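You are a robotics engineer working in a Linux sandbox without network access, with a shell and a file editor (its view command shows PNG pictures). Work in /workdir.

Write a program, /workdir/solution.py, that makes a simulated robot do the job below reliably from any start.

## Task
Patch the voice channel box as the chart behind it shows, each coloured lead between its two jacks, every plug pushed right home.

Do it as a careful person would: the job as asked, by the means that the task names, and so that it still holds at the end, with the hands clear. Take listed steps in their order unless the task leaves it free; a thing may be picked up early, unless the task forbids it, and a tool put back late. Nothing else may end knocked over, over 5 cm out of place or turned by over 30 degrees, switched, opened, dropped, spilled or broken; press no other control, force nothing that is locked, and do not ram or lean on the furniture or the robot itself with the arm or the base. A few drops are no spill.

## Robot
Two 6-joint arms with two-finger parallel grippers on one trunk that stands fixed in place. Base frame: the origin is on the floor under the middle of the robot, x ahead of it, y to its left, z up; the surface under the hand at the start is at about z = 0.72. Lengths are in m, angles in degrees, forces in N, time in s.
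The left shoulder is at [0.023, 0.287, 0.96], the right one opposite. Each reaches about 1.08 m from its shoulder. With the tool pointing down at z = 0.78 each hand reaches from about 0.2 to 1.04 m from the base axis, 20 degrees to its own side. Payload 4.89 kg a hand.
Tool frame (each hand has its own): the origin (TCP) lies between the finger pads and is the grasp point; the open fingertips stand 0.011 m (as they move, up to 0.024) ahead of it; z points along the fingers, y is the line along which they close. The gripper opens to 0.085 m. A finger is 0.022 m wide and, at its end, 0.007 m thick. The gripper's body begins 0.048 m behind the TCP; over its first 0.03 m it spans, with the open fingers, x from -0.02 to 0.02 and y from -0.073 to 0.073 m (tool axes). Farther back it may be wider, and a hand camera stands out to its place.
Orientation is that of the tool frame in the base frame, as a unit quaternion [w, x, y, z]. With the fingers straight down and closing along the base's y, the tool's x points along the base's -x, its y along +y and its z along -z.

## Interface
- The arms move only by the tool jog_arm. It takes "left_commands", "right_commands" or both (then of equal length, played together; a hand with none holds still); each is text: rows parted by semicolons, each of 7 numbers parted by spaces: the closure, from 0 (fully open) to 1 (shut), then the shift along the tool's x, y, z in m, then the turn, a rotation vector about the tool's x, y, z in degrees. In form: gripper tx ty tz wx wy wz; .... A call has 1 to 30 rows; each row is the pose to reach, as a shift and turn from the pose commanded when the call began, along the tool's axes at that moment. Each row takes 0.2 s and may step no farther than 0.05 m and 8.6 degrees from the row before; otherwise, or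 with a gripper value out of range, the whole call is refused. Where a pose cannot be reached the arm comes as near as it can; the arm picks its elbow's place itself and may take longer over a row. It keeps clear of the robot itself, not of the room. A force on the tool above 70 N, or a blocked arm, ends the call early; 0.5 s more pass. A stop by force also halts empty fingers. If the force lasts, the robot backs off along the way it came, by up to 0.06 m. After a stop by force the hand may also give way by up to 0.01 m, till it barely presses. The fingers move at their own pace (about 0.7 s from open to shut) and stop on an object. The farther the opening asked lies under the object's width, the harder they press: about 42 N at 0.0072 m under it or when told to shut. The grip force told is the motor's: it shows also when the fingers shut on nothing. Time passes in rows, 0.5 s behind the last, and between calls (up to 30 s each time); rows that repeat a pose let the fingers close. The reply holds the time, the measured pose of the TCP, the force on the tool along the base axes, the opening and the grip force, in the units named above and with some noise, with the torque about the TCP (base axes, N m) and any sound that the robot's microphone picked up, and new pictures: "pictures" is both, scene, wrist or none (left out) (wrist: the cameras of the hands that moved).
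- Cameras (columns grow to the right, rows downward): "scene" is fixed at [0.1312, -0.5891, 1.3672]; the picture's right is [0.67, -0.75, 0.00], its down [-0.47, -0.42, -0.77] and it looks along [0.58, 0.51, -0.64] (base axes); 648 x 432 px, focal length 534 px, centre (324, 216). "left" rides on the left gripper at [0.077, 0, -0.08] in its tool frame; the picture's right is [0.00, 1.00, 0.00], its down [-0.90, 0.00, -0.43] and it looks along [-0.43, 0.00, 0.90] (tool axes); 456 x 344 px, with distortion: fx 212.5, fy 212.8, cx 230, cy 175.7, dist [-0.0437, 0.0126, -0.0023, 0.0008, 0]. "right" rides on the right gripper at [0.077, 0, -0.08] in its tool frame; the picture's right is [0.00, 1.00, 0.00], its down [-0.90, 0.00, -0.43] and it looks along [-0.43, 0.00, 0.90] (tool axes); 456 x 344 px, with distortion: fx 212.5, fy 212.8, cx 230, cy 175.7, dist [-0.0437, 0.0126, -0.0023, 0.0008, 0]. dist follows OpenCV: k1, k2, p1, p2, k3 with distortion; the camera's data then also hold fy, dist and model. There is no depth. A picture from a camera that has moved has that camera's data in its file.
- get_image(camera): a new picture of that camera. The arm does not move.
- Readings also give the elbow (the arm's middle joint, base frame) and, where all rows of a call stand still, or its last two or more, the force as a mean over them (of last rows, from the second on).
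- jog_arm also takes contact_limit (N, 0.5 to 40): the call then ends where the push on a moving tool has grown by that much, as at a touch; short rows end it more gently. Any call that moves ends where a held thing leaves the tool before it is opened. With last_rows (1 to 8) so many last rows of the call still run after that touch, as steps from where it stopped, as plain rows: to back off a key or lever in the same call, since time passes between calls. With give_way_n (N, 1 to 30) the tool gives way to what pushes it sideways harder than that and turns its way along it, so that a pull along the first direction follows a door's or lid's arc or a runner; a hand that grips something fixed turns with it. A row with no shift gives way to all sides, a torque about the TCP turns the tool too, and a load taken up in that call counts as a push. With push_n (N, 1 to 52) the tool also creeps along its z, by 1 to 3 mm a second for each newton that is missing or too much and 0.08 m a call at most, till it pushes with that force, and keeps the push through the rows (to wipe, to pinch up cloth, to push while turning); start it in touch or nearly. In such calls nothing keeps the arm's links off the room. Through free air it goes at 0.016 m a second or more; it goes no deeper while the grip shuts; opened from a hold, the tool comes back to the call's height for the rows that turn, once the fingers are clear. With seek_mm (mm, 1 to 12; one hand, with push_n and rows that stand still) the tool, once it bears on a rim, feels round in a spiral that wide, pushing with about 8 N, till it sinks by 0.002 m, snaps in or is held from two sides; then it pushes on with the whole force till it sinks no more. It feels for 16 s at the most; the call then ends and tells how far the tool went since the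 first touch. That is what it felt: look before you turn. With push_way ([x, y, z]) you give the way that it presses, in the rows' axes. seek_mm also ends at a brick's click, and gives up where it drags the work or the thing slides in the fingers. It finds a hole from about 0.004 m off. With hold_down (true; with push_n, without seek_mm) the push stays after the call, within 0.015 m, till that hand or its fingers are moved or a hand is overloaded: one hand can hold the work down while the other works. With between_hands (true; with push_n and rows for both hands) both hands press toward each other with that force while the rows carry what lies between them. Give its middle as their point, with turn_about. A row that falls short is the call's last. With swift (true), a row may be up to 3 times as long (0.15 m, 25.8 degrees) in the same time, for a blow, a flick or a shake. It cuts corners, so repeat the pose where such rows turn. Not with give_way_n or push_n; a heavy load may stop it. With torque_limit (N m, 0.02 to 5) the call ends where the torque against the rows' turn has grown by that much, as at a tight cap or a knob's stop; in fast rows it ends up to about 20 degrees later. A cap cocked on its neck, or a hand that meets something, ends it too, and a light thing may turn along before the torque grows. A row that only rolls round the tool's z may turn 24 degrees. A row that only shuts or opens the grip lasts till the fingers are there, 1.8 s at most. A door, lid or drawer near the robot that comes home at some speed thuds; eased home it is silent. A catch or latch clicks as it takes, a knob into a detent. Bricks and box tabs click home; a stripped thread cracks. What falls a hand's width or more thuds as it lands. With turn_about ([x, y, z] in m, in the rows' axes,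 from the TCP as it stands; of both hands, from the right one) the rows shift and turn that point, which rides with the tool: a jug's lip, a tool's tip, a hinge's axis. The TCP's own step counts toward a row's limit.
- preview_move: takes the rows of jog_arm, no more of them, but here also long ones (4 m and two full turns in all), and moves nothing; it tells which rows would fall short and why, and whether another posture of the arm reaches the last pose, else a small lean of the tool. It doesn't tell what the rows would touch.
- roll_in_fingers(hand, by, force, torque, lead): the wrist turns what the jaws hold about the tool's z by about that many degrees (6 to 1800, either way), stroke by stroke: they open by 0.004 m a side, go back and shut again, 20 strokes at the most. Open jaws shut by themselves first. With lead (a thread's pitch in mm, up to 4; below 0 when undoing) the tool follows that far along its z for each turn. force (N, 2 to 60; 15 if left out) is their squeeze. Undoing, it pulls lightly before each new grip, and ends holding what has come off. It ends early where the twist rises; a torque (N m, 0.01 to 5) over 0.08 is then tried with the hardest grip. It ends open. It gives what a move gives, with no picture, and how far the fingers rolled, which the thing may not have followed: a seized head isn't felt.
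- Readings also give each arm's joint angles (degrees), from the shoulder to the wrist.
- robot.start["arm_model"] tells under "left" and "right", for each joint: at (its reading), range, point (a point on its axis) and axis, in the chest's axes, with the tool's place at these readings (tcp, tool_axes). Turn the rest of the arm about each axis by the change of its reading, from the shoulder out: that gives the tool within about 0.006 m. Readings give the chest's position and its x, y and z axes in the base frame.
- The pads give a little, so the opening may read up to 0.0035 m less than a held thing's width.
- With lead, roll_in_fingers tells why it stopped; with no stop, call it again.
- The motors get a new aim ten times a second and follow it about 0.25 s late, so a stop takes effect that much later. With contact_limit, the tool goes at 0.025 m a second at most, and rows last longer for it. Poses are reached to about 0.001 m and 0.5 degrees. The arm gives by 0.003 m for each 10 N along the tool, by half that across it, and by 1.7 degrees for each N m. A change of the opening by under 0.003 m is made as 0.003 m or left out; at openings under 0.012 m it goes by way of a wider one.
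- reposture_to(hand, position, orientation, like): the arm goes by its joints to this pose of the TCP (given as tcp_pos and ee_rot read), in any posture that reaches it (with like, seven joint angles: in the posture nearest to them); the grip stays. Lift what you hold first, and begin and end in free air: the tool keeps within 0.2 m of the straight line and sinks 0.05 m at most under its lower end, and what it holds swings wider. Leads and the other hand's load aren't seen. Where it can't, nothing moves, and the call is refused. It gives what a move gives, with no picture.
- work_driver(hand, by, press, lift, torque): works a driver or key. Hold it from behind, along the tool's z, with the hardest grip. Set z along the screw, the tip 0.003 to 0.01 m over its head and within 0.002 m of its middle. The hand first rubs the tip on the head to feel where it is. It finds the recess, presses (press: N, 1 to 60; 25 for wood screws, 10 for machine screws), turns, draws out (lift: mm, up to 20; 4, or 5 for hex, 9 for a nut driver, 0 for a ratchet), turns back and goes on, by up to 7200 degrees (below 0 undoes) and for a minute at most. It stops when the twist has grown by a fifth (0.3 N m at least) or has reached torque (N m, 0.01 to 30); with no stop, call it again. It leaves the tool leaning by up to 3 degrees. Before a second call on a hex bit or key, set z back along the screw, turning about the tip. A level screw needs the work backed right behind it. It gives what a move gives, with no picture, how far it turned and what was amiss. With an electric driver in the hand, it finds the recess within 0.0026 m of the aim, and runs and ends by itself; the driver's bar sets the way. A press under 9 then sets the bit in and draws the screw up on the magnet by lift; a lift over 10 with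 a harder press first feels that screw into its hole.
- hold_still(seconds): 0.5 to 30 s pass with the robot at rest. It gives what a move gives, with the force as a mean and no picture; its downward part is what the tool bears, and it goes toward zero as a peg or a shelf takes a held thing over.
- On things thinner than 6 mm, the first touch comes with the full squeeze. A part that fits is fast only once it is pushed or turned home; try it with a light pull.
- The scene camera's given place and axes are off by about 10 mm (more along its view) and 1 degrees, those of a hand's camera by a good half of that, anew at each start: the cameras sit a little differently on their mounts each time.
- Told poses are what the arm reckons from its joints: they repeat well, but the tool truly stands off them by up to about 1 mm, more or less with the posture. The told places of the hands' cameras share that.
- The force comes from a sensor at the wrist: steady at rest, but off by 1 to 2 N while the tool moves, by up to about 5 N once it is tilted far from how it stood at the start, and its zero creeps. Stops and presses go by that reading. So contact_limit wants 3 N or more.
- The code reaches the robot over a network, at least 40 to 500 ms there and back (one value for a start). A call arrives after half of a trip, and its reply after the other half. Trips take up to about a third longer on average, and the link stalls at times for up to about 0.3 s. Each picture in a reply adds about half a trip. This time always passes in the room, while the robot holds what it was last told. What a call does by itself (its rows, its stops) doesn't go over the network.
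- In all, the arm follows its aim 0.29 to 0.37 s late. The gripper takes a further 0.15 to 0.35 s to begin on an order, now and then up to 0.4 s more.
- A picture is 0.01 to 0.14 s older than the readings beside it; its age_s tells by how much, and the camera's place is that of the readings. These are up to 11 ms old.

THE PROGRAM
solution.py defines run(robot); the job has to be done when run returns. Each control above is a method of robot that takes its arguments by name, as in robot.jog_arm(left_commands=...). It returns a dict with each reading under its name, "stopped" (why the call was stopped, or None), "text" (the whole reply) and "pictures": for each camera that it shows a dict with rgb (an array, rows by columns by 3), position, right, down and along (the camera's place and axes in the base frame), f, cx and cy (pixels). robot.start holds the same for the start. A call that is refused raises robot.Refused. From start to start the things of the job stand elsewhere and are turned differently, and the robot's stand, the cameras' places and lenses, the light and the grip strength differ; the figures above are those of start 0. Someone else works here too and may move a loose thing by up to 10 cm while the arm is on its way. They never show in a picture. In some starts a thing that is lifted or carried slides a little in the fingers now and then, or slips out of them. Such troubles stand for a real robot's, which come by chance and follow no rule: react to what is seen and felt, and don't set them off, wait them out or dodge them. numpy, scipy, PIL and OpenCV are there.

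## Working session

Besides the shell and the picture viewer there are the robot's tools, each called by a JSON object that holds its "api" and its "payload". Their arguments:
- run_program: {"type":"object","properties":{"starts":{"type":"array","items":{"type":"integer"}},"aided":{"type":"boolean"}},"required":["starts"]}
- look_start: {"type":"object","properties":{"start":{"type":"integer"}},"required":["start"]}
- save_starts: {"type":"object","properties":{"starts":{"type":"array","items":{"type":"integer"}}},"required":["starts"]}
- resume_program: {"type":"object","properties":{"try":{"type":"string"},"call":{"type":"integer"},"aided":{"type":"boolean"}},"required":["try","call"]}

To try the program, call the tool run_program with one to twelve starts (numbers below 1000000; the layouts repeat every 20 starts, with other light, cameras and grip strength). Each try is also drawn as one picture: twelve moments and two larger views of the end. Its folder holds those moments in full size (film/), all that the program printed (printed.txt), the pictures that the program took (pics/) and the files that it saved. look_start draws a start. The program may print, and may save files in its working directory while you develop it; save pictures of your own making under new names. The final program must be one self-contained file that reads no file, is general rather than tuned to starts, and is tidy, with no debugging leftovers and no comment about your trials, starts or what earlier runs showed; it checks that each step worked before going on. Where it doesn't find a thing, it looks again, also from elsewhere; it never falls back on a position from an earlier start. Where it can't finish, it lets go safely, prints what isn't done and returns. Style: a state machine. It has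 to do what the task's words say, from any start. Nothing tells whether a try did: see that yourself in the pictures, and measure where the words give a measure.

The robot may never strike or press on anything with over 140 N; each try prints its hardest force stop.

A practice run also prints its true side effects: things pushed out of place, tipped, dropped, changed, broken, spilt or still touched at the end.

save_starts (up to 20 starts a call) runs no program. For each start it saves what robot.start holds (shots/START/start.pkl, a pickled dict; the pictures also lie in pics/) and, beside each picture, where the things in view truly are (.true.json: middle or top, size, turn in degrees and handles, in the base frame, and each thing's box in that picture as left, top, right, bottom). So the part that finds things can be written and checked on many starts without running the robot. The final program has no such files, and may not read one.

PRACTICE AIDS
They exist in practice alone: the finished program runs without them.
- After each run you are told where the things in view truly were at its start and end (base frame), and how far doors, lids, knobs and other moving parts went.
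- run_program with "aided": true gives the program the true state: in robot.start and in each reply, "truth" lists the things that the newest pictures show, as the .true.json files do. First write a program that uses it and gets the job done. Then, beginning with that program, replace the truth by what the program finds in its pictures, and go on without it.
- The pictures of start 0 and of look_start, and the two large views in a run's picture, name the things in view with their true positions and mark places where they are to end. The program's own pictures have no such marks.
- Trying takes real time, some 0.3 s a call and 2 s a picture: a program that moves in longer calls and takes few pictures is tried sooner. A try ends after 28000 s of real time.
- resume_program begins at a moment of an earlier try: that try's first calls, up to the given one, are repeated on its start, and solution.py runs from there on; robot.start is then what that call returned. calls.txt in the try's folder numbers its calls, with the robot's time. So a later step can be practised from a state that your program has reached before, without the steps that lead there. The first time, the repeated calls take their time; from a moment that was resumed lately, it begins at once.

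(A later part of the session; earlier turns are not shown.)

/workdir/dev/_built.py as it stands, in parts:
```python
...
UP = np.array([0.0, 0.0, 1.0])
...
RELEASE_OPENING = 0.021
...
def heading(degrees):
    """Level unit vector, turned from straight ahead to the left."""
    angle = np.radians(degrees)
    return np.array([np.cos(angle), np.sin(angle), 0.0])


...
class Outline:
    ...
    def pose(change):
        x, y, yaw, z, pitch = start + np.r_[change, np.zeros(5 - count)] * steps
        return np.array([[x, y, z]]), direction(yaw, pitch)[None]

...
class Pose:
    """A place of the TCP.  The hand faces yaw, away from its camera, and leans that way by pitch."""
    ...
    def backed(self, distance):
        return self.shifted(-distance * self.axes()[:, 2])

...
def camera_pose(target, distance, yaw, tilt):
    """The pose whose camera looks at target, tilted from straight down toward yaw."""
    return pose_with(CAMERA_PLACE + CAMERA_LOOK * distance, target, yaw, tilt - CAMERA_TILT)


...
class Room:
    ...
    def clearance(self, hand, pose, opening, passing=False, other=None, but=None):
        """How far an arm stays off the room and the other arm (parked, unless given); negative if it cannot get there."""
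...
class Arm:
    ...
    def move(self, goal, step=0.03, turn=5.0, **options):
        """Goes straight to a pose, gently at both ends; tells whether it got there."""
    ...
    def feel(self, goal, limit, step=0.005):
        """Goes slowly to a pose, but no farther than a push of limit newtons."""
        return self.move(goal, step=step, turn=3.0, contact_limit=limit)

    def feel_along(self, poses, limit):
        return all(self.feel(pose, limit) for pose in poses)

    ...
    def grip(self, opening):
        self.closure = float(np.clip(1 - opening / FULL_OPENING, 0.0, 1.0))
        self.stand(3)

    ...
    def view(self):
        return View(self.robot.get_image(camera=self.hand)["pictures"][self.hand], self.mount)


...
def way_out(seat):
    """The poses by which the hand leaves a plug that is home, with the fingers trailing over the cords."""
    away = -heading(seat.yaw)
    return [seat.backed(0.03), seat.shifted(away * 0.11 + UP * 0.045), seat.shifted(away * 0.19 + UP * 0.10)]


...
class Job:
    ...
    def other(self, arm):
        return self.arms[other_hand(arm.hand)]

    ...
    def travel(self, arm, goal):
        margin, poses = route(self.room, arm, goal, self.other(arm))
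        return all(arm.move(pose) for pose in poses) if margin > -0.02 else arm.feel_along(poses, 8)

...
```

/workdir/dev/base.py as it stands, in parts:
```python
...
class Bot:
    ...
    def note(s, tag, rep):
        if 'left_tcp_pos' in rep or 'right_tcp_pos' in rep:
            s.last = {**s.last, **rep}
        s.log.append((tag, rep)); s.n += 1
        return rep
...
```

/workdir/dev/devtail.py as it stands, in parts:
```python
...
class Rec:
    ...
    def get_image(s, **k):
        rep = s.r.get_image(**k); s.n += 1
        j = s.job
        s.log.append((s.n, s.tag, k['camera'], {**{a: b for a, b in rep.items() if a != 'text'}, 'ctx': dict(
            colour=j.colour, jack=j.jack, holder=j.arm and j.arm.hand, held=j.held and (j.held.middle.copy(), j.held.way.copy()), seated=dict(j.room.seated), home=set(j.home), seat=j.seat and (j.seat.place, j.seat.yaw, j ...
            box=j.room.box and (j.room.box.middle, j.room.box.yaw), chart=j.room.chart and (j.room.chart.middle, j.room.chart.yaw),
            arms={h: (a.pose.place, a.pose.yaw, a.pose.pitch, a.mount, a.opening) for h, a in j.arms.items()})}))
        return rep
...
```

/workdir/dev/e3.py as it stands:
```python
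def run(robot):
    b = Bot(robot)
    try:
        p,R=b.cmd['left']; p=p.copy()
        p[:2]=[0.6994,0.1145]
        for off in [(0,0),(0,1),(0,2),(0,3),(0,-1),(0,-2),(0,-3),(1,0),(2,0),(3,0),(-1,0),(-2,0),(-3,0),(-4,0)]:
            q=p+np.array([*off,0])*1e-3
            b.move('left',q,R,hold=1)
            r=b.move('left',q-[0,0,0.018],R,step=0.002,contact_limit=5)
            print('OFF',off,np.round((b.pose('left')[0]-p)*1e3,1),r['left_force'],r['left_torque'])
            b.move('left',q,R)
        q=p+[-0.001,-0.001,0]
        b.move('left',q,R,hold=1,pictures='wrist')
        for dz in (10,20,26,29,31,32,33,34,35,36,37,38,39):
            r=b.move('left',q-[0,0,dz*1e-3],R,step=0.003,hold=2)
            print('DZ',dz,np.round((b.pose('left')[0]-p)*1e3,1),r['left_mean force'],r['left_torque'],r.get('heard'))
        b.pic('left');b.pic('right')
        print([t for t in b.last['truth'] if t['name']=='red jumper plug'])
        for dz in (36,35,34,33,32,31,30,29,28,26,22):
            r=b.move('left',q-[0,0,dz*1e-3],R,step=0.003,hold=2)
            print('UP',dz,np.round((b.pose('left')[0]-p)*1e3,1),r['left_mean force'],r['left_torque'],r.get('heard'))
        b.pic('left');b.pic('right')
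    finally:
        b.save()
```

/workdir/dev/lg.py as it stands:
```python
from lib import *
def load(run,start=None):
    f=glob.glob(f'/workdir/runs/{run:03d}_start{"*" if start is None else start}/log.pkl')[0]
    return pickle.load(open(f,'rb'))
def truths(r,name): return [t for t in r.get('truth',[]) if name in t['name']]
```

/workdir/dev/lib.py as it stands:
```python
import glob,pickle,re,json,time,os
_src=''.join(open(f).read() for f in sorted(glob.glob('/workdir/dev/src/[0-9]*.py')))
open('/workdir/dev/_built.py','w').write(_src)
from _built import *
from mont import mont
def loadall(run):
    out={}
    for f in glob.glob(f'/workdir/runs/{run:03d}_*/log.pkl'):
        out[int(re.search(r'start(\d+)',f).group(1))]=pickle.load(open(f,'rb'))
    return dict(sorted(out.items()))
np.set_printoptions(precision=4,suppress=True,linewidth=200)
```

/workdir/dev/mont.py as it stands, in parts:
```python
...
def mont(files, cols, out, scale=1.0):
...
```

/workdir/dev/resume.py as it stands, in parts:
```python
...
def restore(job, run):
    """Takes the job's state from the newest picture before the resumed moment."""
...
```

```bash
cd /workdir/dev; sed -n 1140,1165p ../runs/048_start104/calls.txt | cut -c1-260; ls ../runs/048_start104/pics | wc -l; ls ../runs/048_start104/pics | awk -F_ '$1>=1000 && $1<=1175' | tr '\n' ' '; cat pk.py; cat devtail.py 2>/dev/null | head -120; ls
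```

```text
1140 2714.0 s jog_arm
1141 2715.3 s jog_arm
1142 2716.7 s jog_arm
1143 2718.1 s jog_arm
1144 2719.4 s jog_arm
1145 2720.8 s jog_arm
1146 2722.1 s jog_arm
1147 2723.9 s jog_arm
1148 2726.3 s jog_arm
1149 2729.1 s jog_arm
1150 2731.3 s jog_arm
1151 2732.6 s jog_arm
1152 2735.3 s jog_arm
1153 2737.4 s jog_arm
1154 2738.8 s jog_arm
1155 2741.9 s jog_arm
1156 2744.1 s jog_arm
1157 2745.4 s jog_arm
1158 2748.3 s jog_arm
1159 2750.7 s jog_arm
1160 2756.5 s jog_arm
1161 2762.1 s jog_arm
1162 2762.3 s get_image
1163 2764.5 s jog_arm
1164 2767.2 s jog_arm
1165 2770.0 s jog_arm
2394
1015_left.json 1015_left.png 1031_left.json 1031_left.png 1045_left.json 1045_left.png 1064_left.json 1064_left.png 1148_left.json 1148_left.png 1157_left.json 1157_left.png 1172_left.json 1172_left.png # pk.py run start cols scale n...: chosen pictures
from lg import *
import sys
st,log=load(int(sys.argv[1]),int(sys.argv[2])); ims=[]
want=[tuple(map(int,a.split('-'))) for a in sys.argv[5:]]
for n,tag,h,r in log:
    if 'ctx' in r and any(w[0]<=n<=w[-1] for w in want):
        i=np.ascontiguousarray(np.asarray(r['pictures'][h]['rgb'])[::-1,::-1,::-1]); cv2.putText(i,f'{n} {tag} {h}',(3,14),0,0.5,(0,255,255),1); ims.append(i)
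mont(ims,int(sys.argv[3]),'z.png',float(sys.argv[4])); print(len(ims))


# ======== development wrapper
import pickle, time, traceback, os
np.set_printoptions(precision=4, suppress=True, linewidth=200)
DEV = dict(scene=False, stop_after=None, peek=('push', 'back_out', 'put_down'))
class Rec:
    def __init__(s, robot):
        s.r = robot; s.start = robot.start; s.Refused = robot.Refused; s.log = []; s.clock = 0; s.n = 0; s.tag = ''; s.notes = open('notes.txt', 'w'); s.job = None
    def say(s, *a):
        print(f'[{s.n} {s.clock:.0f}s]', *a, file=s.notes, flush=True)
    def jog_arm(s, **k):
        try: rep = s.r.jog_arm(**k)
        except s.Refused as e: s.say('  !! refused', e); raise
        s.n += 1; s.clock = rep['clock']
        h = 'left' if 'left_commands' in k else 'right'
        s.log.append((s.n, s.tag, h, {a: b for a, b in rep.items() if a != 'text'}))
        if 'left_commands' in k and 'right_commands' in k and 'right hand' in (rep['stopped'] or ''): h = 'right'
        for a in rep:
            if 'out of reach' in a: s.say('  !! reach', s.tag, a[:6], rep[a])
        for x in HANDS:
            if rep[x + '_joint angles'][5] > 140: s.say('  !! fold', s.tag, x, rep[x + '_joint angles'])
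        if (rep['stopped'] or rep.get('heard')) and not (s.tag in ('take', 'stage', 'enter') and k.get('contact_limit') in (4, 9) and 'as much' in (rep['stopped'] or '') and not rep.get('heard')):
            s.say('  !', s.tag, h, rep[h + '_tcp_pos'], 'F', rep[h + '_force'], 'open', rep[h + '_opening'], 'lim', k.get('contact_limit'), rep.get('heard', ''), (rep['stopped'] or '').replace('the force on the tool changed by as much as was asked', 'contact').split('; the commanded')[0])
        return rep
    def get_image(s, **k):
        rep = s.r.get_image(**k); s.n += 1
        j = s.job
        s.log.append((s.n, s.tag, k['camera'], {**{a: b for a, b in rep.items() if a != 'text'}, 'ctx': dict(
            colour=j.colour, jack=j.jack, holder=j.arm and j.arm.hand, held=j.held and (j.held.middle.copy(), j.held.way.copy()), seated=dict(j.room.seated), home=set(j.home), seat=j.seat and (j.seat.place, j.seat.yaw, j.seat.pitch), last_seen=dict(j.last_seen), covered=np.packbits(j.room.covered),
            box=j.room.box and (j.room.box.middle, j.room.box.yaw), chart=j.room.chart and (j.room.chart.middle, j.room.chart.yaw),
            arms={h: (a.pose.place, a.pose.yaw, a.pose.pitch, a.mount, a.opening) for h, a in j.arms.items()})}))
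        return rep
    def __getattr__(s, name):
        return getattr(s.r, name)
def _wrap(name, rec, fmt):
    f = globals()[name]
    def g(*a, **k):
        r = f(*a, **k); rec.say('   ', name, fmt(r, *a)); return r
    globals()[name] = g
def _pl(p): return f'({p.middle[0]:.3f},{p.middle[1]:.3f},{p.middle[2]:.3f} b{bearing(p.way):.0f} e{np.degrees(np.arcsin(p.way[2])):.0f} s{p.score:.2f})'
def _true(rec, job):
    r = ([{}] + [e[3] for e in rec.log if 'truth' in e[3]])[-1]
    T = [t for t in r.get('truth', []) if t['name'] == f'{job.colour} jumper plug']
    if not T or job.jack is None or job.arm is None: return ''
    j = job.room.box.jack(job.jack); t = min(T, key=lambda t: np.linalg.norm(t['centre'] - j)); d = (t['centre'] - j) * 1e3
    return f"true {d @ heading(job.arm.pose.yaw):.1f} {d @ heading(job.arm.pose.yaw + 90):.1f} {d[2]:.1f} tilt {t['tilt']} pitch {job.arm.pose.pitch:.0f}"
def _near(rec, p):
    r = [e[3] for e in rec.log if 'truth' in e[3]]
    T = [t for t in r[-1]['truth'] if t['name'] == f'{p.colour} jumper plug'] if r else []
    if not T: return ''
    c = p.point(0.0135); t = min(T, key=lambda t: np.linalg.norm(t['centre'] - c)); d = (t['centre'] - c) * 1e3; side = unit(np.cross(UP, p.way))
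    return f"err along {d @ p.way:.1f} side {d @ side:.1f} up {d @ np.cross(p.way, side):.1f} rise {t['tilt'] - 90 - p.rise():.0f}"
def run(robot):
    rec = Rec(robot); job = Job(rec); rec.job = job
    _wrap('best_grasp', rec, lambda g, room, plugs, *a: ' '.join(map(_pl, plugs)) + ' -> ' + (g and f'{g.hand} {_pl(g.plug)} pitch {g.pose.pitch:.0f} yaw {g.pose.yaw:.0f} direct {g.direct} merit {g.merit:.2f}' or 'None'))
    _wrap('seat_and_rest', rec, lambda r, room, *a: f'turn {r[0].yaw - room.box.yaw:.0f} rest {_pl(r[1])} rel {wrapped(bearing(-r[1].way) - r[0].yaw):.0f}')
    _wrap('measure_plug', rec, lambda p, v, *a: f'{len(v)} {_pl(p)} ' + _near(rec, p))
    _wrap('find_plugs', rec, lambda r, v, c, *a: c + ' ' + ' '.join(map(_pl, r)))
    _wrap('find_box', rec, lambda p, v, near=None: f'{rec.tag} ' + (f'{p.gap_to(near) * 1e3:.1f}' if p and near else str(p and 'ok')))
    _wrap('cord_cover', rec, lambda p, v, c, *a: f'{c} {p:.3f}')
    _p = Job.press; steps = []
    def press(self, d):
        _p(self, d); steps.append(f"{self.depth() * 1e3:.0f}:{self.arm.pressing():.0f}{'S' if 'snap' in self.arm.heard else ''}")
    Job.press = press
    _wrap('standing_score', rec, lambda p, v, c, *a: f'{c} {p:.2f}')
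    _r = route
    def route_(*a):
        r = _r(*a)
        if r[0] < -0.005: rec.say('    tight route', rec.tag, round(r[0], 3))
        return r
    globals()['route'] = route_
    _m = MouthSearch.missed
    def missed(self, *a):
        rec.say('    missed', np.round(np.array(a) * 1e3, 1), _true(rec, job)); _m(self, *a)
    MouthSearch.missed = missed
    globals().get('dev_setup', lambda *a: None)(rec, job)
    counts = Counter(); last = ''
    try:
        state = globals().get('dev_first', lambda j: j.find_box)(job)
        while state is not None:
            rec.tag = state.__name__; counts[rec.tag] += 1
            if rec.tag in DEV['peek'] and job.arm: job.arm.view()
            if rec.tag == 'choose' and DEV.get('side', False) and last == 'release' and job.anchor():
                tag = rec.tag; rec.tag = 'side'; a = job.arm; b = job.room.box
                a.closure = 0.0; job.travel(a, camera_pose(b.point([0.04, 0.0]) + UP * 0.07, 0.27, b.yaw - 65 * SIDE[a.hand], 66)); a.view(); rec.tag = tag
            last = rec.tag
            if rec.tag not in ('choose', 'check_box', 'aim', 'take', 'withdraw'): rec.say(rec.tag, job.colour, job.jack, _true(rec, job) if rec.tag in ('enter', 'push', 'release', 'regrip', 'grip_standing', 'back_out', 'unplug') else '')
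            state = state()
            if steps: rec.say('    steps', *steps, '->', state.__name__); steps.clear()
            if DEV['stop_after'] and counts[DEV['stop_after'][0]] >= DEV['stop_after'][1]: break
    except Exception:
        traceback.print_exc(file=rec.notes); print(traceback.format_exc()[-600:])
    finally:
        Z = {}
        for e in rec.log:
            for c in COLOURS:
                T = [t for t in e[3].get('truth', []) if t['name'] == c + ' jumper plug']
                if len(T) == 2: Z[c] = [round((t['centre'][2] - 0.772) * 1e3) for t in T]
        if Z: print('proud', *[f'{c[0]}{z}' for c, z in Z.items() if any(z)], end=' ')
        rec.notes.close()
        print('home', len(job.home), 't', round(rec.clock), *[f'{k} {v}' for k, v in counts.items() if k in ('locate', 'stage', 'put_down', 'back_out', 'regrip', 'reach_in', 'unplug', 'measure_box', 'sweep', 'twist')])
        for e in rec.log:
            for p in e[3].get('pictures', {}).values(): p.pop('rgb', None) if DEV.get('light') else None
        pickle.dump((robot.start, rec.log), open('log.pkl', 'wb'))
_built.py
a1.py
aim.pkl
base.py
build.sh
bx.py
cal5.pkl
crop.py
devtail.py
dp.py
e1.py
e2.py
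e3.py
e4.py
e5.py
ed.py
ev.pkl
ev.py
eva.py
evv.py
geo.py
ih.py
ih2.py
jk.py
jv.py
lg.py
lib.py
m0.png
m1.png
m2.png
m3.png
mkset.py
mont.py
n.sh
ph.py
pk.py
resume.py
set.pkl
set38.pkl
sh.py
show.py
si.py
si2.py
si3.py
sides.py
src
src_v1
src_v2
src_v3_tandem
src_v4
src_v5
src_v6
t1.py
t10.py
t11.py
t2.py
t3.py
t4.py
t5.py
t6.py
t7.py
t8.py
t9.py
tilt.py
tops.py
touch.pkl
tp.py
wd.py
wd2.py
white.pkl
x1.py
x2.py
x3.py
x4.py
z.png
z1.png
z2.png
z3.png
```

```bash
cd /workdir/dev; rm -f z.png; python pk.py 48 104 3 1.0 1000-1175
```

```text
10
```

View /workdir/dev/z.png

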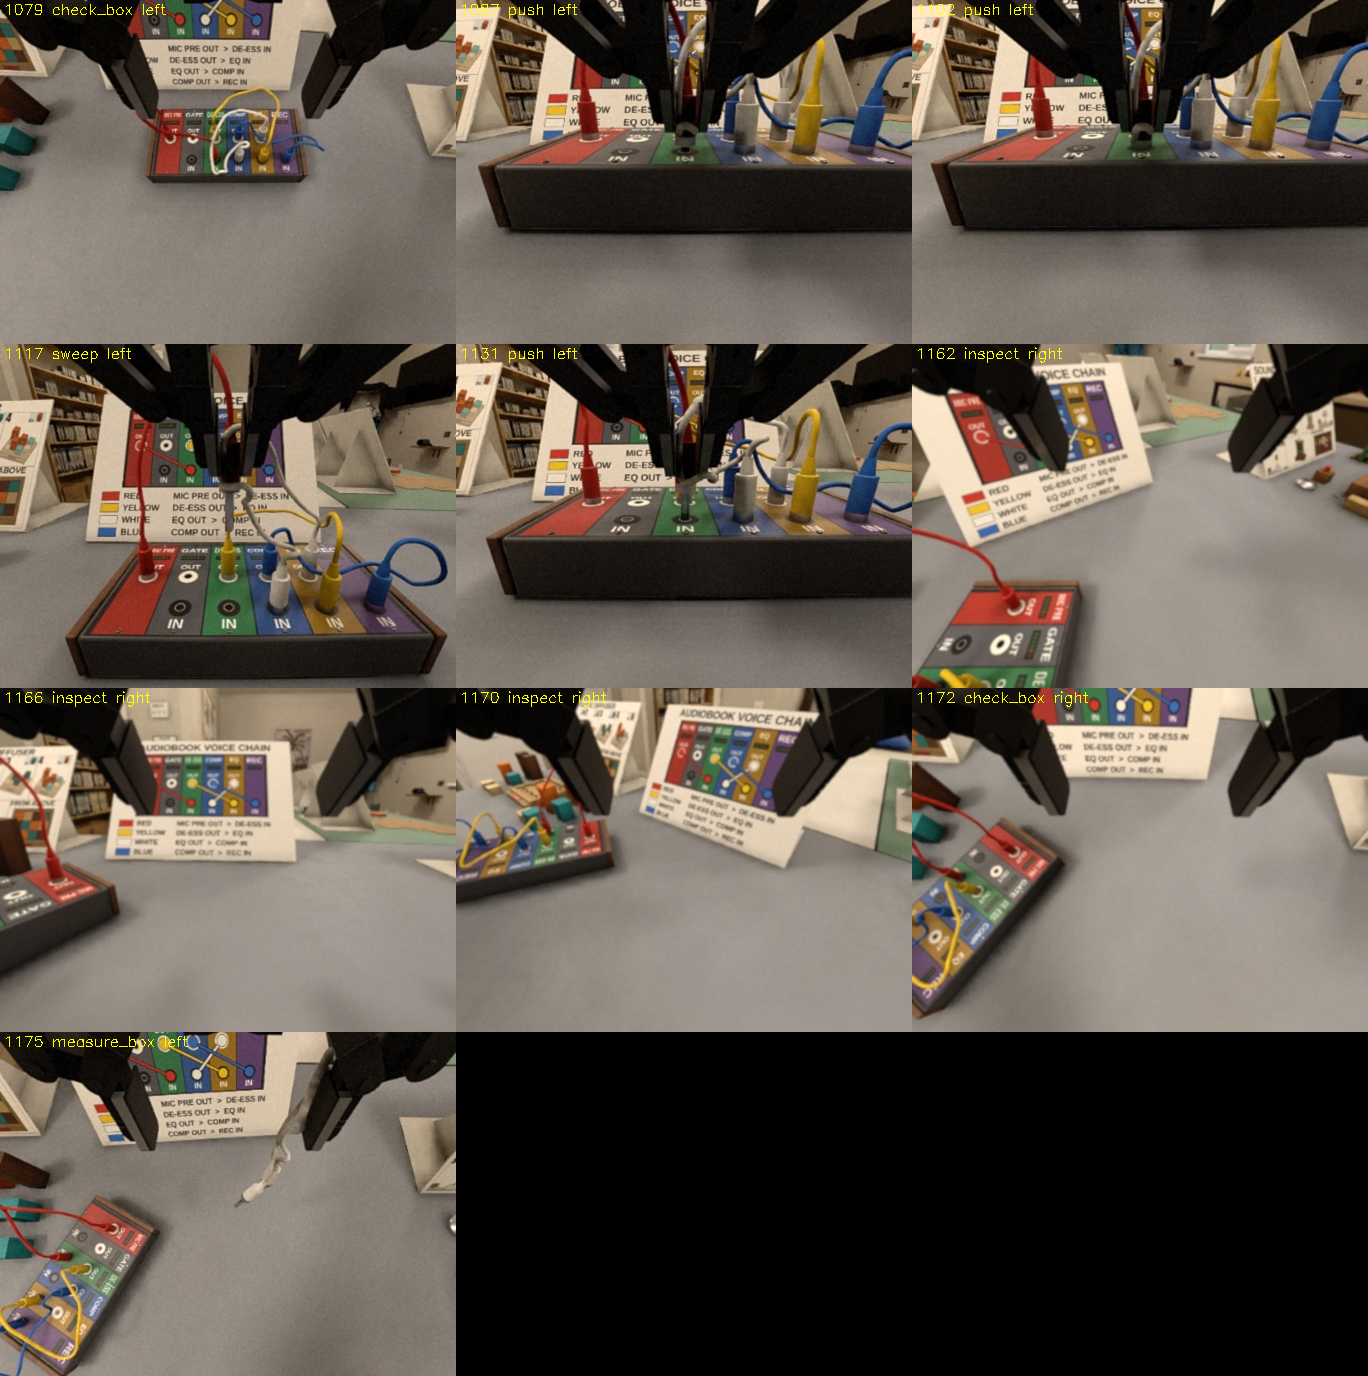

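```bash
cd /workdir/dev; cat > x5.py <<'E'
from lg import *
st,log=load(48,104)
ims=[]
for n,tag,h,r in log:
    if 'ctx' in r and h=='left' and 1080<=n<=1420:
        i=np.ascontiguousarray(np.asarray(r['pictures'][h]['rgb'])[::-1,::-1,::-1])[0:200,150:400].copy(); i=cv2.resize(i,None,fx=1.3,fy=1.3); cv2.putText(i,f'{n} {tag[:6]} p{r["ctx"]["arms"]["left"][2]:.0f}',(3,14),0,0.5,(0,255,255),1); ims.append(i)
print(len(ims))
mont(ims[:20],5,'z.png',1.0)
for n,tag,h,r in log:
    if 1146<=n<=1161 and 'ctx' not in r: print(n,tag,r['left_tcp_pos'],r['left_force'],r['left_torque'],r['left_opening'],(r['stopped'] or '')[:30])
E
rm -f z.png; python x5.py
```

```text
54
1146 push [0.6203, -0.0305, 0.801] [-0.5, 1.7, 2.8] [-0.17, 0.09, -0.07] 0.0133 
1147 release [0.6202, -0.0305, 0.801] [-0.3, 1.4, 1.8] [-0.21, 0.16, -0.12] 0.0213 
1148 release [0.5995, -0.0321, 0.8212] [0.2, 1.2, 1.7] [-0.19, 0.18, -0.09] 0.0213 
1149 release [0.561, -0.0356, 0.8326] [2.0, 1.1, 2.0] [-0.25, 0.08, -0.1] 0.0213 stopped in row 11 (left hand):
1150 release [0.5977, -0.0323, 0.8215] [-0.8, 1.0, 2.1] [-0.18, 0.2, -0.08] 0.0213 
1151 release [0.5988, -0.0325, 0.8217] [-0.8, 0.9, 1.9] [-0.16, 0.17, -0.06] 0.0213 
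1152 release [0.5664, -0.0347, 0.8275] [1.6, 0.1, 1.7] [-0.15, -0.05, 0.0] 0.0213 stopped in row 10 (left hand):
1153 release [0.5977, -0.0329, 0.8221] [-1.0, 0.8, 1.7] [-0.15, 0.12, -0.05] 0.0213 
1154 release [0.5977, -0.0329, 0.8221] [-1.0, 1.0, 1.5] [-0.17, 0.1, -0.07] 0.0213 
1155 release [0.5521, -0.0357, 0.8346] [2.2, 0.8, 1.8] [-0.23, 0.14, -0.1] 0.0213 stopped in row 12 (left hand):
1156 release [0.5975, -0.0327, 0.8219] [-0.7, 1.3, 1.8] [-0.22, 0.14, -0.11] 0.0213 
1157 release [0.5975, -0.0327, 0.8219] [-0.9, 1.2, 1.8] [-0.2, 0.11, -0.11] 0.0213 
1158 release [0.5597, -0.0346, 0.8254] [2.1, 0.2, 1.8] [-0.11, 0.04, 0.04] 0.0213 stopped in row 11 (left hand):
1159 release [0.5977, -0.0327, 0.823] [-2.0, 1.2, 1.7] [-0.16, 0.1, -0.08] 0.0213 
1160 inspect [0.3889, 0.5596, 1.1002] [-0.8, 0.9, 1.1] [-0.13, -0.07, -0.02] 0.0213 
1161 inspect [0.3891, 0.5596, 1.1] [-0.8, 1.3, 1.1] [-0.19, -0.07, -0.02] 0.0213 
```

View /workdir/dev/z.png

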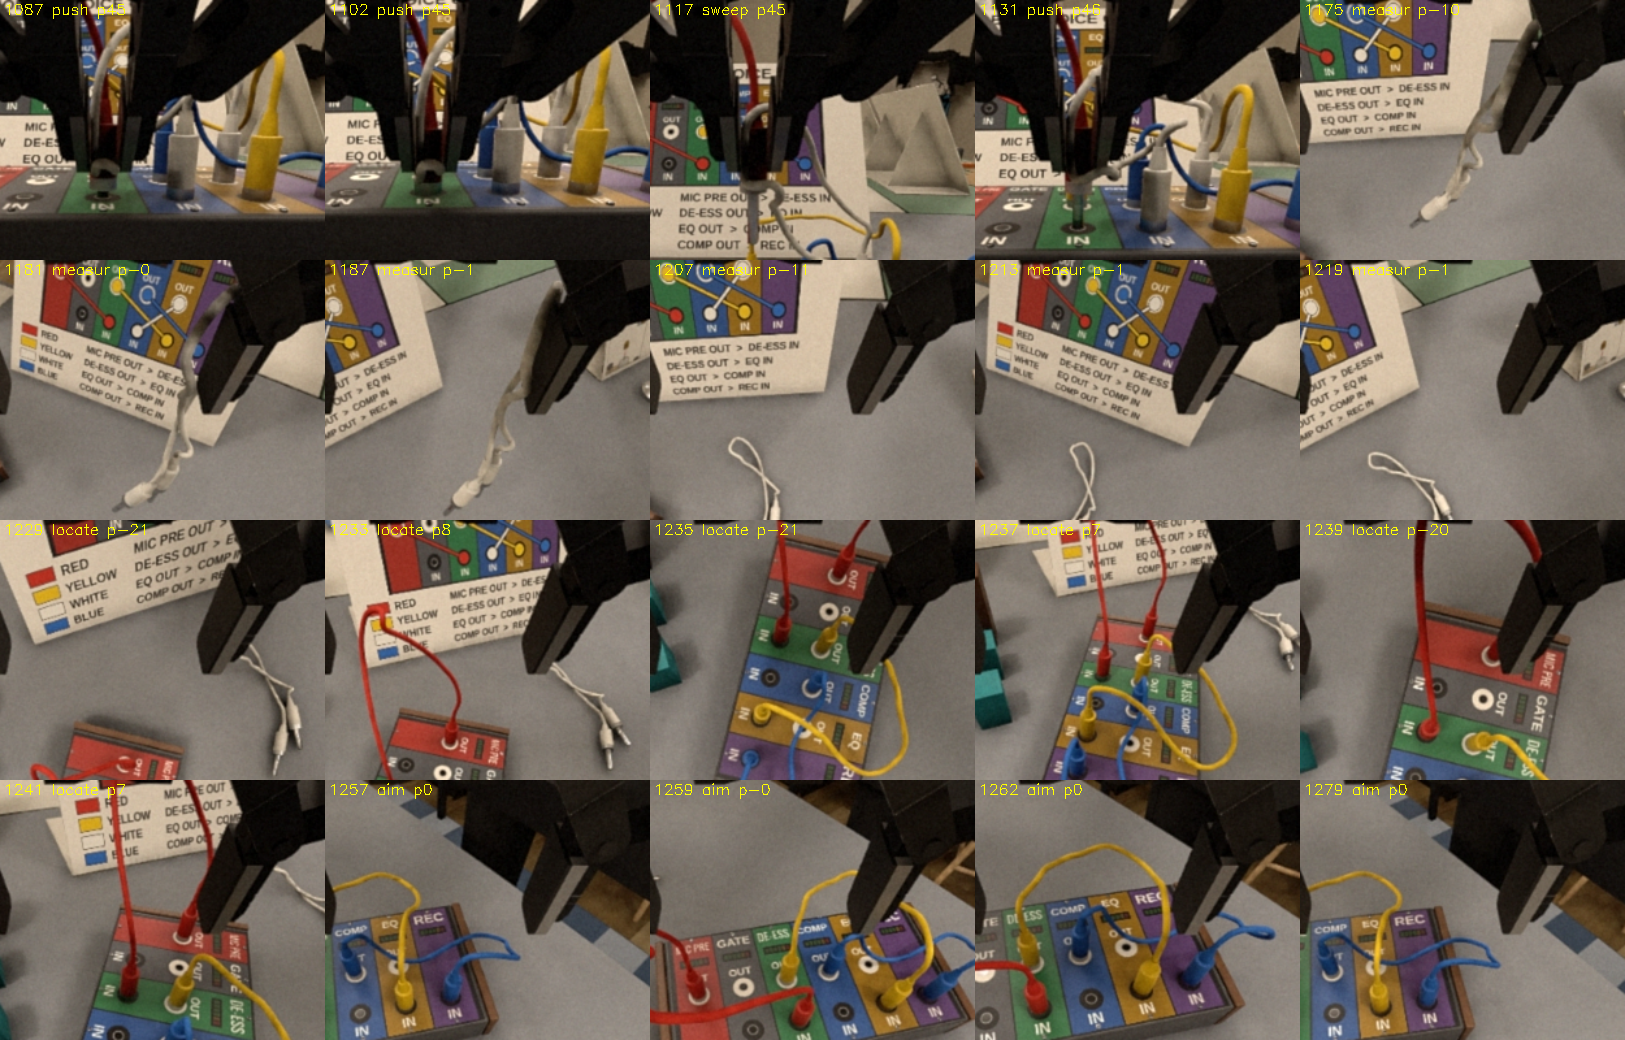

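```bash
cd /workdir/dev; cat resume.py; cat build.sh; cat e5.py | head -60; cat ed.py; grep -n "get_image" ../runs/048_start104/calls.txt | awk -F: '$1>1070 && $1<1175' | head
```

```text
import glob
def restore(job, run):
    """Takes the job's state from the newest picture before the resumed moment."""
    start = job.arms['left'].robot.start
    for f in glob.glob(f'/workdir/runs/{run:03d}_*/log.pkl'):
        st, log = pickle.load(open(f, 'rb'))
        hit = [k for k, e in enumerate(log) if abs(e[3].get('clock', -99) - start['clock']) < 25 and all(np.allclose(e[3][h + '_tcp_pos'], start[h + '_tcp_pos'], atol=0.0015) for h in HANDS)]
        if hit: break
    else: raise RuntimeError('no match')
    c = [e[3]['ctx'] for e in log[:hit[-1] + 2] if 'ctx' in e[3]][-1]
    job.colour, job.jack = c['colour'], c['jack']
    job.room.seated = dict(c['seated']); job.room.box = Panel(*c['box']); job.room.chart = Panel(*c['chart'], CHART_SLOPE, CHART_SCALE)
    job.wiring = {'blue':[('OUT',3),('IN',5)],'white':[('OUT',4),('IN',3)],'yellow':[('OUT',2),('IN',4)],'red':[('OUT',0),('IN',2)]}
    for h, a in job.arms.items():
        a.mount = c['arms'][h][3]; a.closure = 1.0 if a.opening < 0.017 else float(np.clip(1 - a.opening / 0.085, 0, 1))
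    job.arm = job.arms[c['holder']]; job.held = c['held'] and Plug(job.colour, *c['held'])
    job.home = set(c.get('home', c['seated'])); job.seat = c.get('seat') and Pose(*c['seat']); job.last_seen = dict(c.get('last_seen', {}))
    for e in log[:hit[-1] + 1]:
        if e[1] in ('survey', 'check_box') and 'ctx' in e[3]: job.room.map_table([View(e[3]['pictures'][e[2]], e[3]['ctx']['arms'][e[2]][3])], job.colour)
def report(job, tag):
    arm = job.arm; r = [e[3] for e in arm.robot.log if 'clock' in e[3]][-1]; h = arm.hand
    j = job.room.box.jack(job.jack); est = arm.pose.to_room(job.held); f = heading(arm.pose.yaw); side = heading(arm.pose.yaw + 90)
    T = [t for t in r.get('truth', []) if t['name'] == job.colour + ' jumper plug']
    t = min(T, key=lambda t: np.linalg.norm(t['centre'] - j)) if T else None
    F = np.array(r.get(h + '_mean force', r[h + '_force'])); M = np.array(r[h + '_torque']); tip = est.point(TIP) - j
    print(f"{tag:8s} t{r['clock']:.0f} tip {tip@f*1e3:5.1f} {tip@side*1e3:5.1f} {tip[2]*1e3:5.1f} pitch {arm.pose.pitch:.1f} F {F@f:5.1f} {F@side:5.1f} {F[2]:5.1f} M {M@side:5.2f} op {arm.opening*1e3:.1f}",
          t and f"true c {(t['centre']-j)@f*1e3:.1f} {(t['centre']-j)[2]*1e3:.1f} tilt {t['tilt']}", arm.heard, (arm.stopped or '')[:20], [v for k, v in r.items() if 'went' in k], file=arm.robot.notes)
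#!/bin/bash
# build.sh [extra file]: development build; build.sh final: the clean program
cd /workdir/dev
if [ "$1" = final ]; then cat src/[0-9]*.py > ../solution.py; else cat src/[0-9]*.py devtail.py $1 > ../solution.py; fi
python3 -c "import ast;ast.parse(open('/workdir/solution.py').read())" && wc -l ../solution.py
from ed import sub
sub('src/80_job.py',
('''            touches.append(self.depth())
            if touches[-1] > 0.007 or (not arm.stopped and touches[-1] > np.median(touches) + 0.005):
                return self.push
''','''            if self.depth() > 0.007 or (touches and self.depth() > np.median(touches) + 0.0055):
                return self.push
'''),
('''            search.missed(ahead, aside, self.depth())
''','''            touches.append(self.depth())
            search.missed(ahead, aside, self.depth())
'''),
('''        self.tries["fetch", self.colour] += 1
        if self.anchor() is not None and self.tries["fetch", self.colour] in (4, 5, 8, 9, 12, 13):
''','''        self.tries["fetch", self.colour] += 1
        if self.anchor() is not None and self.tries["fetch", self.colour] // 2 in (2, 4, 6):
'''),
(('    def loose_plugs','    def search'),'''    def is_loose(self, plug):
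        room = self.room
        return (room.to_box(plug.point(np.array([0.0, SHOULDER]))).min() > 0.003
                and room.to_chart(plug.middle) > 0.008 and plug.middle[2] > TABLE_Z
                and all(np.linalg.norm(plug.middle - room.box.jack(jack) - UP * SHOULDER) > 0.02 for jack in room.seated))

    def loose_plugs(self, views, middle, half, least):
        """A plug that does not lie on the table has to show more clearly, unless it was expected there."""
        return [plug for plug in find_plugs(views, self.colour, middle, half, least) if self.is_loose(plug)
                and (plug.middle[2] < TABLE_Z + 0.015 or plug.score > least + 0.08
                     or np.linalg.norm(plug.middle - middle) < 0.008)]

'''),
("if plug.score < 0.7 or self.tries","if plug.score < 0.7 or not self.is_loose(plug) or self.tries"),
("if score < 0.0}","if score < 0}"),
)
def sub(f,*pairs):
    s=open(f).read()
    for a,b in pairs:
        if isinstance(a,tuple):
            i=s.index(a[0]); j=s.index(a[1],i); s=s[:i]+b+s[j:]
        else:
            assert s.count(a)==1,(f,a,s.count(a)); s=s.replace(a,b)
    open(f,'w').write(s)
1079:1079 2597.4 s get_image
1087:1087 2617.1 s get_image
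1102:1102 2636.9 s get_image
1117:1117 2663.0 s get_image
1131:1131 2701.7 s get_image
1162:1162 2762.3 s get_image
1166:1166 2770.1 s get_image
1170:1170 2777.8 s get_image
1172:1172 2781.8 s get_image
```

```bash
cd /workdir/dev; cat > x6.py <<'E'
exec(open('/workdir/dev/resume.py').read()) if False else None
E
cat resume.py > x6.py; cat >> x6.py <<'E'

def dev_first(job):
    restore(job, 48)
    arm = job.arm; rec = arm.robot
    def exp():
        rec.tag = 'exp'
        arm.view()
        arm.grip(RELEASE_OPENING)
        seat = replace(job.seat, place=arm.pose.place)
        ok = arm.feel_along(way_out(seat), 4)
        print('way_out', ok, arm.pose.place)
        arm.view(); rec.r.get_image(camera='scene')
        o = job.other(arm)
        job.travel(o, camera_pose(seat.place + UP * 0.02, 0.25, 60, 60)); o.view()
        return None
    return exp
E
./build.sh x6.py
```

```text
1820 ../solution.py
```

{"api": "resume_program", "payload": {"try": "048_start104", "call": 1146, "aided": true}}

```text
start 104: the program ran to its end; ended at 2738 s after 8 calls; force stops 0; side effects: jumper white lead is still touched; picture: runs/049_start104/film.png
truly, at the start (base frame, m): red jumper lead middle [0.61, 0.143, 0.723]; red jumper plug middle [0.52, 0.071, 0.727], turned -59.0 degrees; red jumper plug middle [0.501, 0.1, 0.727], turned -63.0 degrees; yellow jumper lead middle [0.839, -0.29, 0.723]; yellow jumper plug middle [0.723, -0.283, 0.727], turned -85.0 degrees; yellow jumper plug middle [0.727, -0.318, 0.727], turned -85.0 degrees; white jumper lead middle [0.634, 0.233, 0.734]; white jumper plug middle [0.532, 0.183, 0.727], turned 139.0 degrees; white jumper plug middle [0.519, 0.217, 0.727], turned -73.0 degrees; blue jumper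 lead middle [0.596, -0.162, 0.723]; blue jumper plug middle [0.513, -0.082, 0.727], turned -102.0 degrees; blue jumper plug middle [0.506, -0.118, 0.727], turned -102.0 degrees; voice channel box middle [0.685, -0.048, 0.743], turned -84.0 degrees; tall diffuser block middle [0.735, 0.375, 0.772], turned -94.0 degrees; low diffuser block middle [0.66, 0.375, 0.747], turned -88.0 degrees; low diffuser block middle [0.585, 0.375, 0.747], turned -87.0 degrees
truly, at the end (base frame, m): red jumper lead middle [0.64, 0.024, 0.877]; red jumper plug middle [0.641, -0.029, 0.772], turned 51.0 degrees; red jumper plug middle [0.676, 0.056, 0.772], turned -79.0 degrees; yellow jumper lead middle [0.715, -0.091, 0.817]; yellow jumper plug middle [0.647, -0.111, 0.771], turned 68.0 degrees; yellow jumper plug middle [0.683, -0.026, 0.772], turned -129.0 degrees; white jumper lead middle [0.627, -0.061, 0.823]; white jumper plug middle [0.689, -0.108, 0.772], turned -146.0 degrees; white jumper plug middle [0.643, -0.07, 0.772], turned -169.0 degrees; blue jumper lead middle [0.675, -0.157, 0.793]; blue jumper plug middle [0.65, -0.152, 0.772], turned -87.0 degrees; blue jumper plug middle [0.686, -0.067, 0.772], turned -167.0 degrees; voice channel box middle [0.682, -0.047, 0.743], turned -86.0 degrees; voice chain chart middle [0.927, 0.036, 0.853], turned -86.0 degrees; low diffuser block middle [0.585, 0.375, 0.747], turned -87.0 degrees; low diffuser block middle [0.66, 0.375, 0.747], turned -88.0 degrees
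way_out False [ 0.5633 -0.0351  0.8325]
proud y[-1, 0] home 7 t 2738
```

```bash
cd /workdir/dev; ls ../runs/049_start104/pics ../runs/049_start104/film; rm -f z.png; python pk.py 49 104 3 1.2 0-20
```

```text
../runs/049_start104/film:
00_0s.png
01_56s.png
02_129s.png
03_270s.png
04_424s.png
05_663s.png
06_915s.png
07_1130s.png
08_1394s.png
09_1908s.png
10_2347s.png
11_2738s.png

../runs/049_start104/pics:
1218_left.json
1218_left.png
1222_left.json
1222_left.png
1223_scene.json
1223_scene.png
1225_right.json
1225_right.png
3
```

View /workdir/dev/z.png

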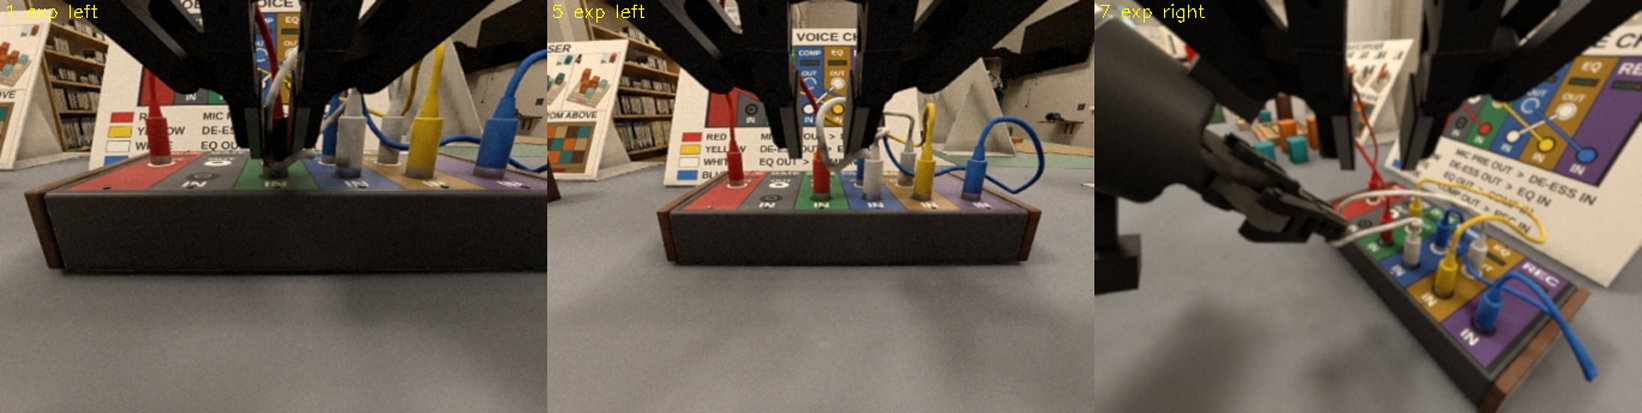

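View /workdir/runs/049_start104/film.png

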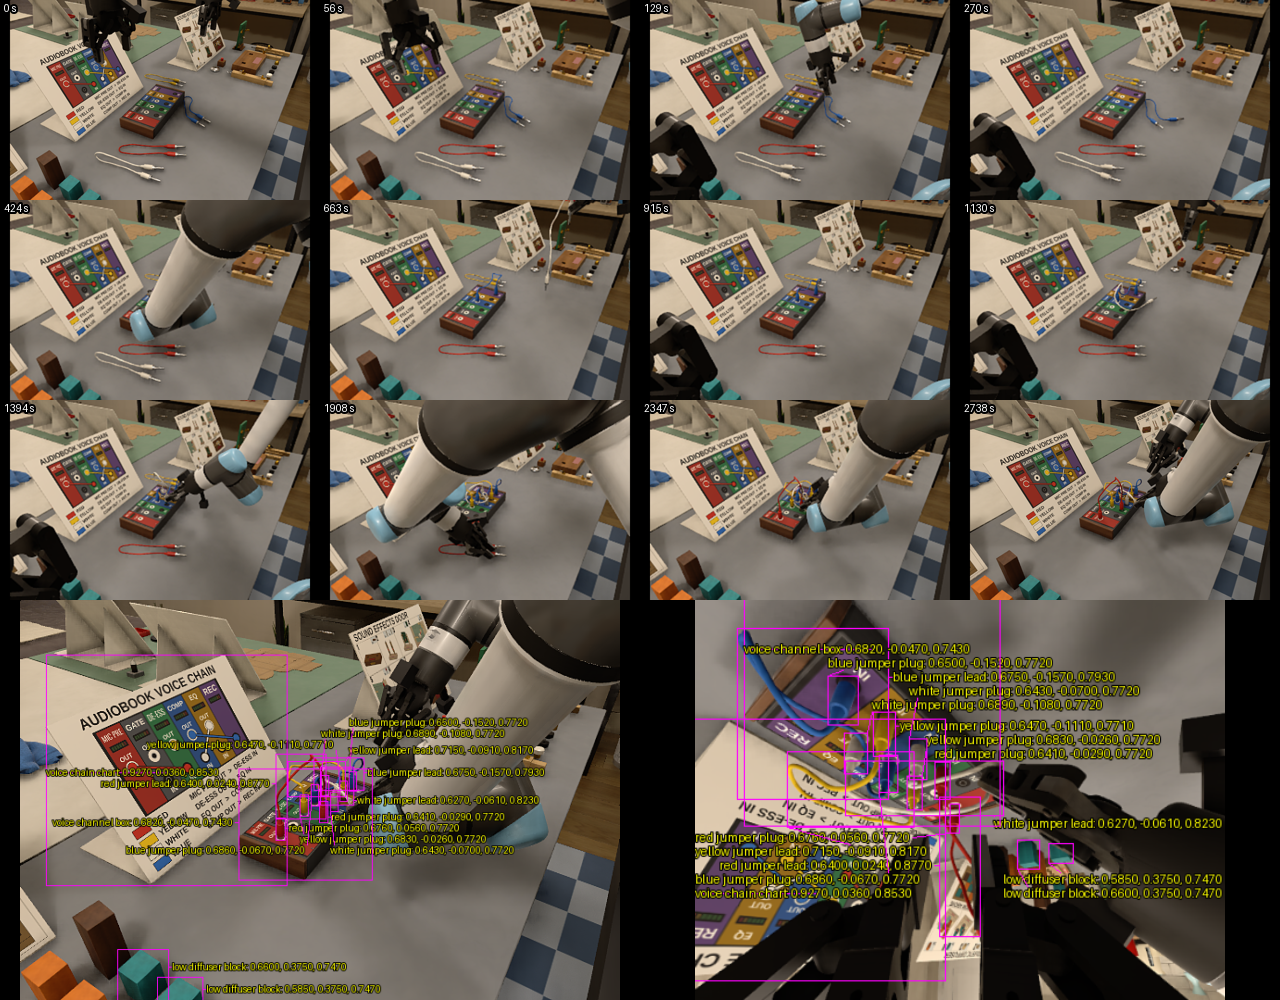

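```bash
cd /workdir/dev; cat resume.py > x6.py; cat >> x6.py <<'E'

def dev_first(job):
    restore(job, 48)
    arm = job.arm; rec = arm.robot
    def exp():
        rec.tag = 'exp'
        arm.grip(RELEASE_OPENING)
        seat = replace(job.seat, place=arm.pose.place)
        ok = arm.feel_along(way_out(seat), 4)
        print('way_out', ok, arm.pose.place)
        arm.move(seat.backed(0.03), 0.01)
        def aslant(seat, side, turn):
            away = -heading(seat.yaw); across = heading(seat.yaw + 90) * side
            return [seat.backed(0.03)] + [Pose(seat.place + away * back + across * aside + UP * rise, seat.yaw + turn * side, seat.pitch) for back, aside, rise in ((0.06, 0.06, 0.04), (0.13, 0.10, 0.06), (0.20, 0.12, 0.10))]
        for name, way in (('left', aslant(seat, 1, 25)), ('right', aslant(seat, -1, 25))):
            passed = list(itertools.takewhile(lambda pose: arm.feel(pose, 4), way))
            print(name, len(passed), arm.pose.place, [round(job.room.clearance(arm.hand, p, RELEASE_OPENING, but=job.jack), 3) for p in way])
            arm.view()
            if len(passed) == len(way): break
            for pose in passed[::-1]: arm.move(pose, 0.01)
        return None
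    return exp
E
./build.sh x6.py
```

```text
1826 ../solution.py
```

{"api": "resume_program", "payload": {"try": "048_start104", "call": 1146, "aided": true}}

```text
start 104: the program ran to its end; ended at 2752 s after 14 calls; force stops 0; side effects: jumper white lead is still touched; picture: runs/050_start104/film.png
truly, at the start (base frame, m): red jumper lead middle [0.61, 0.143, 0.723]; red jumper plug middle [0.52, 0.071, 0.727], turned -59.0 degrees; red jumper plug middle [0.501, 0.1, 0.727], turned -63.0 degrees; yellow jumper lead middle [0.839, -0.29, 0.723]; yellow jumper plug middle [0.723, -0.283, 0.727], turned -85.0 degrees; yellow jumper plug middle [0.727, -0.318, 0.727], turned -85.0 degrees; white jumper lead middle [0.634, 0.233, 0.734]; white jumper plug middle [0.532, 0.183, 0.727], turned 139.0 degrees; white jumper plug middle [0.519, 0.217, 0.727], turned -73.0 degrees; blue jumper lead middle [0.596, -0.162, 0.723]; blue jumper plug middle [0.513, -0.082, 0.727], turned -102.0 degrees; blue jumper plug middle [0.506, -0.118, 0.727], turned -102.0 degrees; voice channel box middle [0.685, -0.048, 0.743], turned -84.0 degrees; tall diffuser block middle [0.735, 0.375, 0.772], turned -94.0 degrees; low diffuser block middle [0.66, 0.375, 0.747], turned -88.0 degrees; low diffuser block middle [0.585, 0.375, 0.747], turned -87.0 degrees
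truly, at the end (base frame, m): red jumper lead middle [0.64, 0.024, 0.877]; red jumper plug middle [0.641, -0.029, 0.772], turned 51.0 degrees; red jumper plug middle [0.676, 0.056, 0.772], turned -79.0 degrees; yellow jumper lead middle [0.715, -0.091, 0.817]; yellow jumper plug middle [0.647, -0.111, 0.771], turned 68.0 degrees; yellow jumper plug middle [0.683, -0.026, 0.772], turned -129.0 degrees; white jumper lead middle [0.631, -0.056, 0.816]; white jumper plug middle [0.689, -0.108, 0.772], turned -145.0 degrees; white jumper plug middle [0.644, -0.07, 0.772], turned -169.0 degrees; blue jumper lead middle [0.675, -0.157, 0.793]; blue jumper plug middle [0.65, -0.152, 0.772], turned -87.0 degrees; blue jumper plug middle [0.686, -0.067, 0.772], turned -167.0 degrees; voice channel box middle [0.682, -0.047, 0.743], turned -86.0 degrees; voice chain chart middle [0.927, 0.036, 0.853], turned -86.0 degrees; china door knob middle [0.37, -0.6, 0.733], turned -90.0 degrees; hinge post middle [0.451, -0.527, 0.741], turned -90.0 degrees
way_out False [ 0.5638 -0.0354  0.8318]
left 1 [ 0.5789 -0.0046  0.832 ] [0.029, 0.064, 0.122, 0.162]
right 2 [ 0.5533 -0.1044  0.8453] [0.029, 0.054, 0.122, 0.162]
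proud y[-1, 0] home 7 t 2752
```

```bash
cd /workdir/dev; rm -f z.png; python pk.py 50 104 3 1.5 0-20; cat ../runs/050_start104/notes.txt | cut -c1-200
```

```text
2
[0 0s] exp red ('IN', 2) 
[3 2732s]   ! exp left [0.5638, -0.0354, 0.8318] F [1.2, 0.6, 2.1] open 0.0213 lim 4  stopped in row 10 (left hand): contact
[6 2738s]   ! exp left [0.5789, -0.0046, 0.832] F [0.9, 0.0, 2.2] open 0.0213 lim 4  stopped in row 9 (left hand): contact
[11 2748s]   ! exp left [0.5533, -0.1044, 0.8453] F [3.2, 3.4, 1.3] open 0.0216 lim 4  stopped in row 6 (left hand): contact
```

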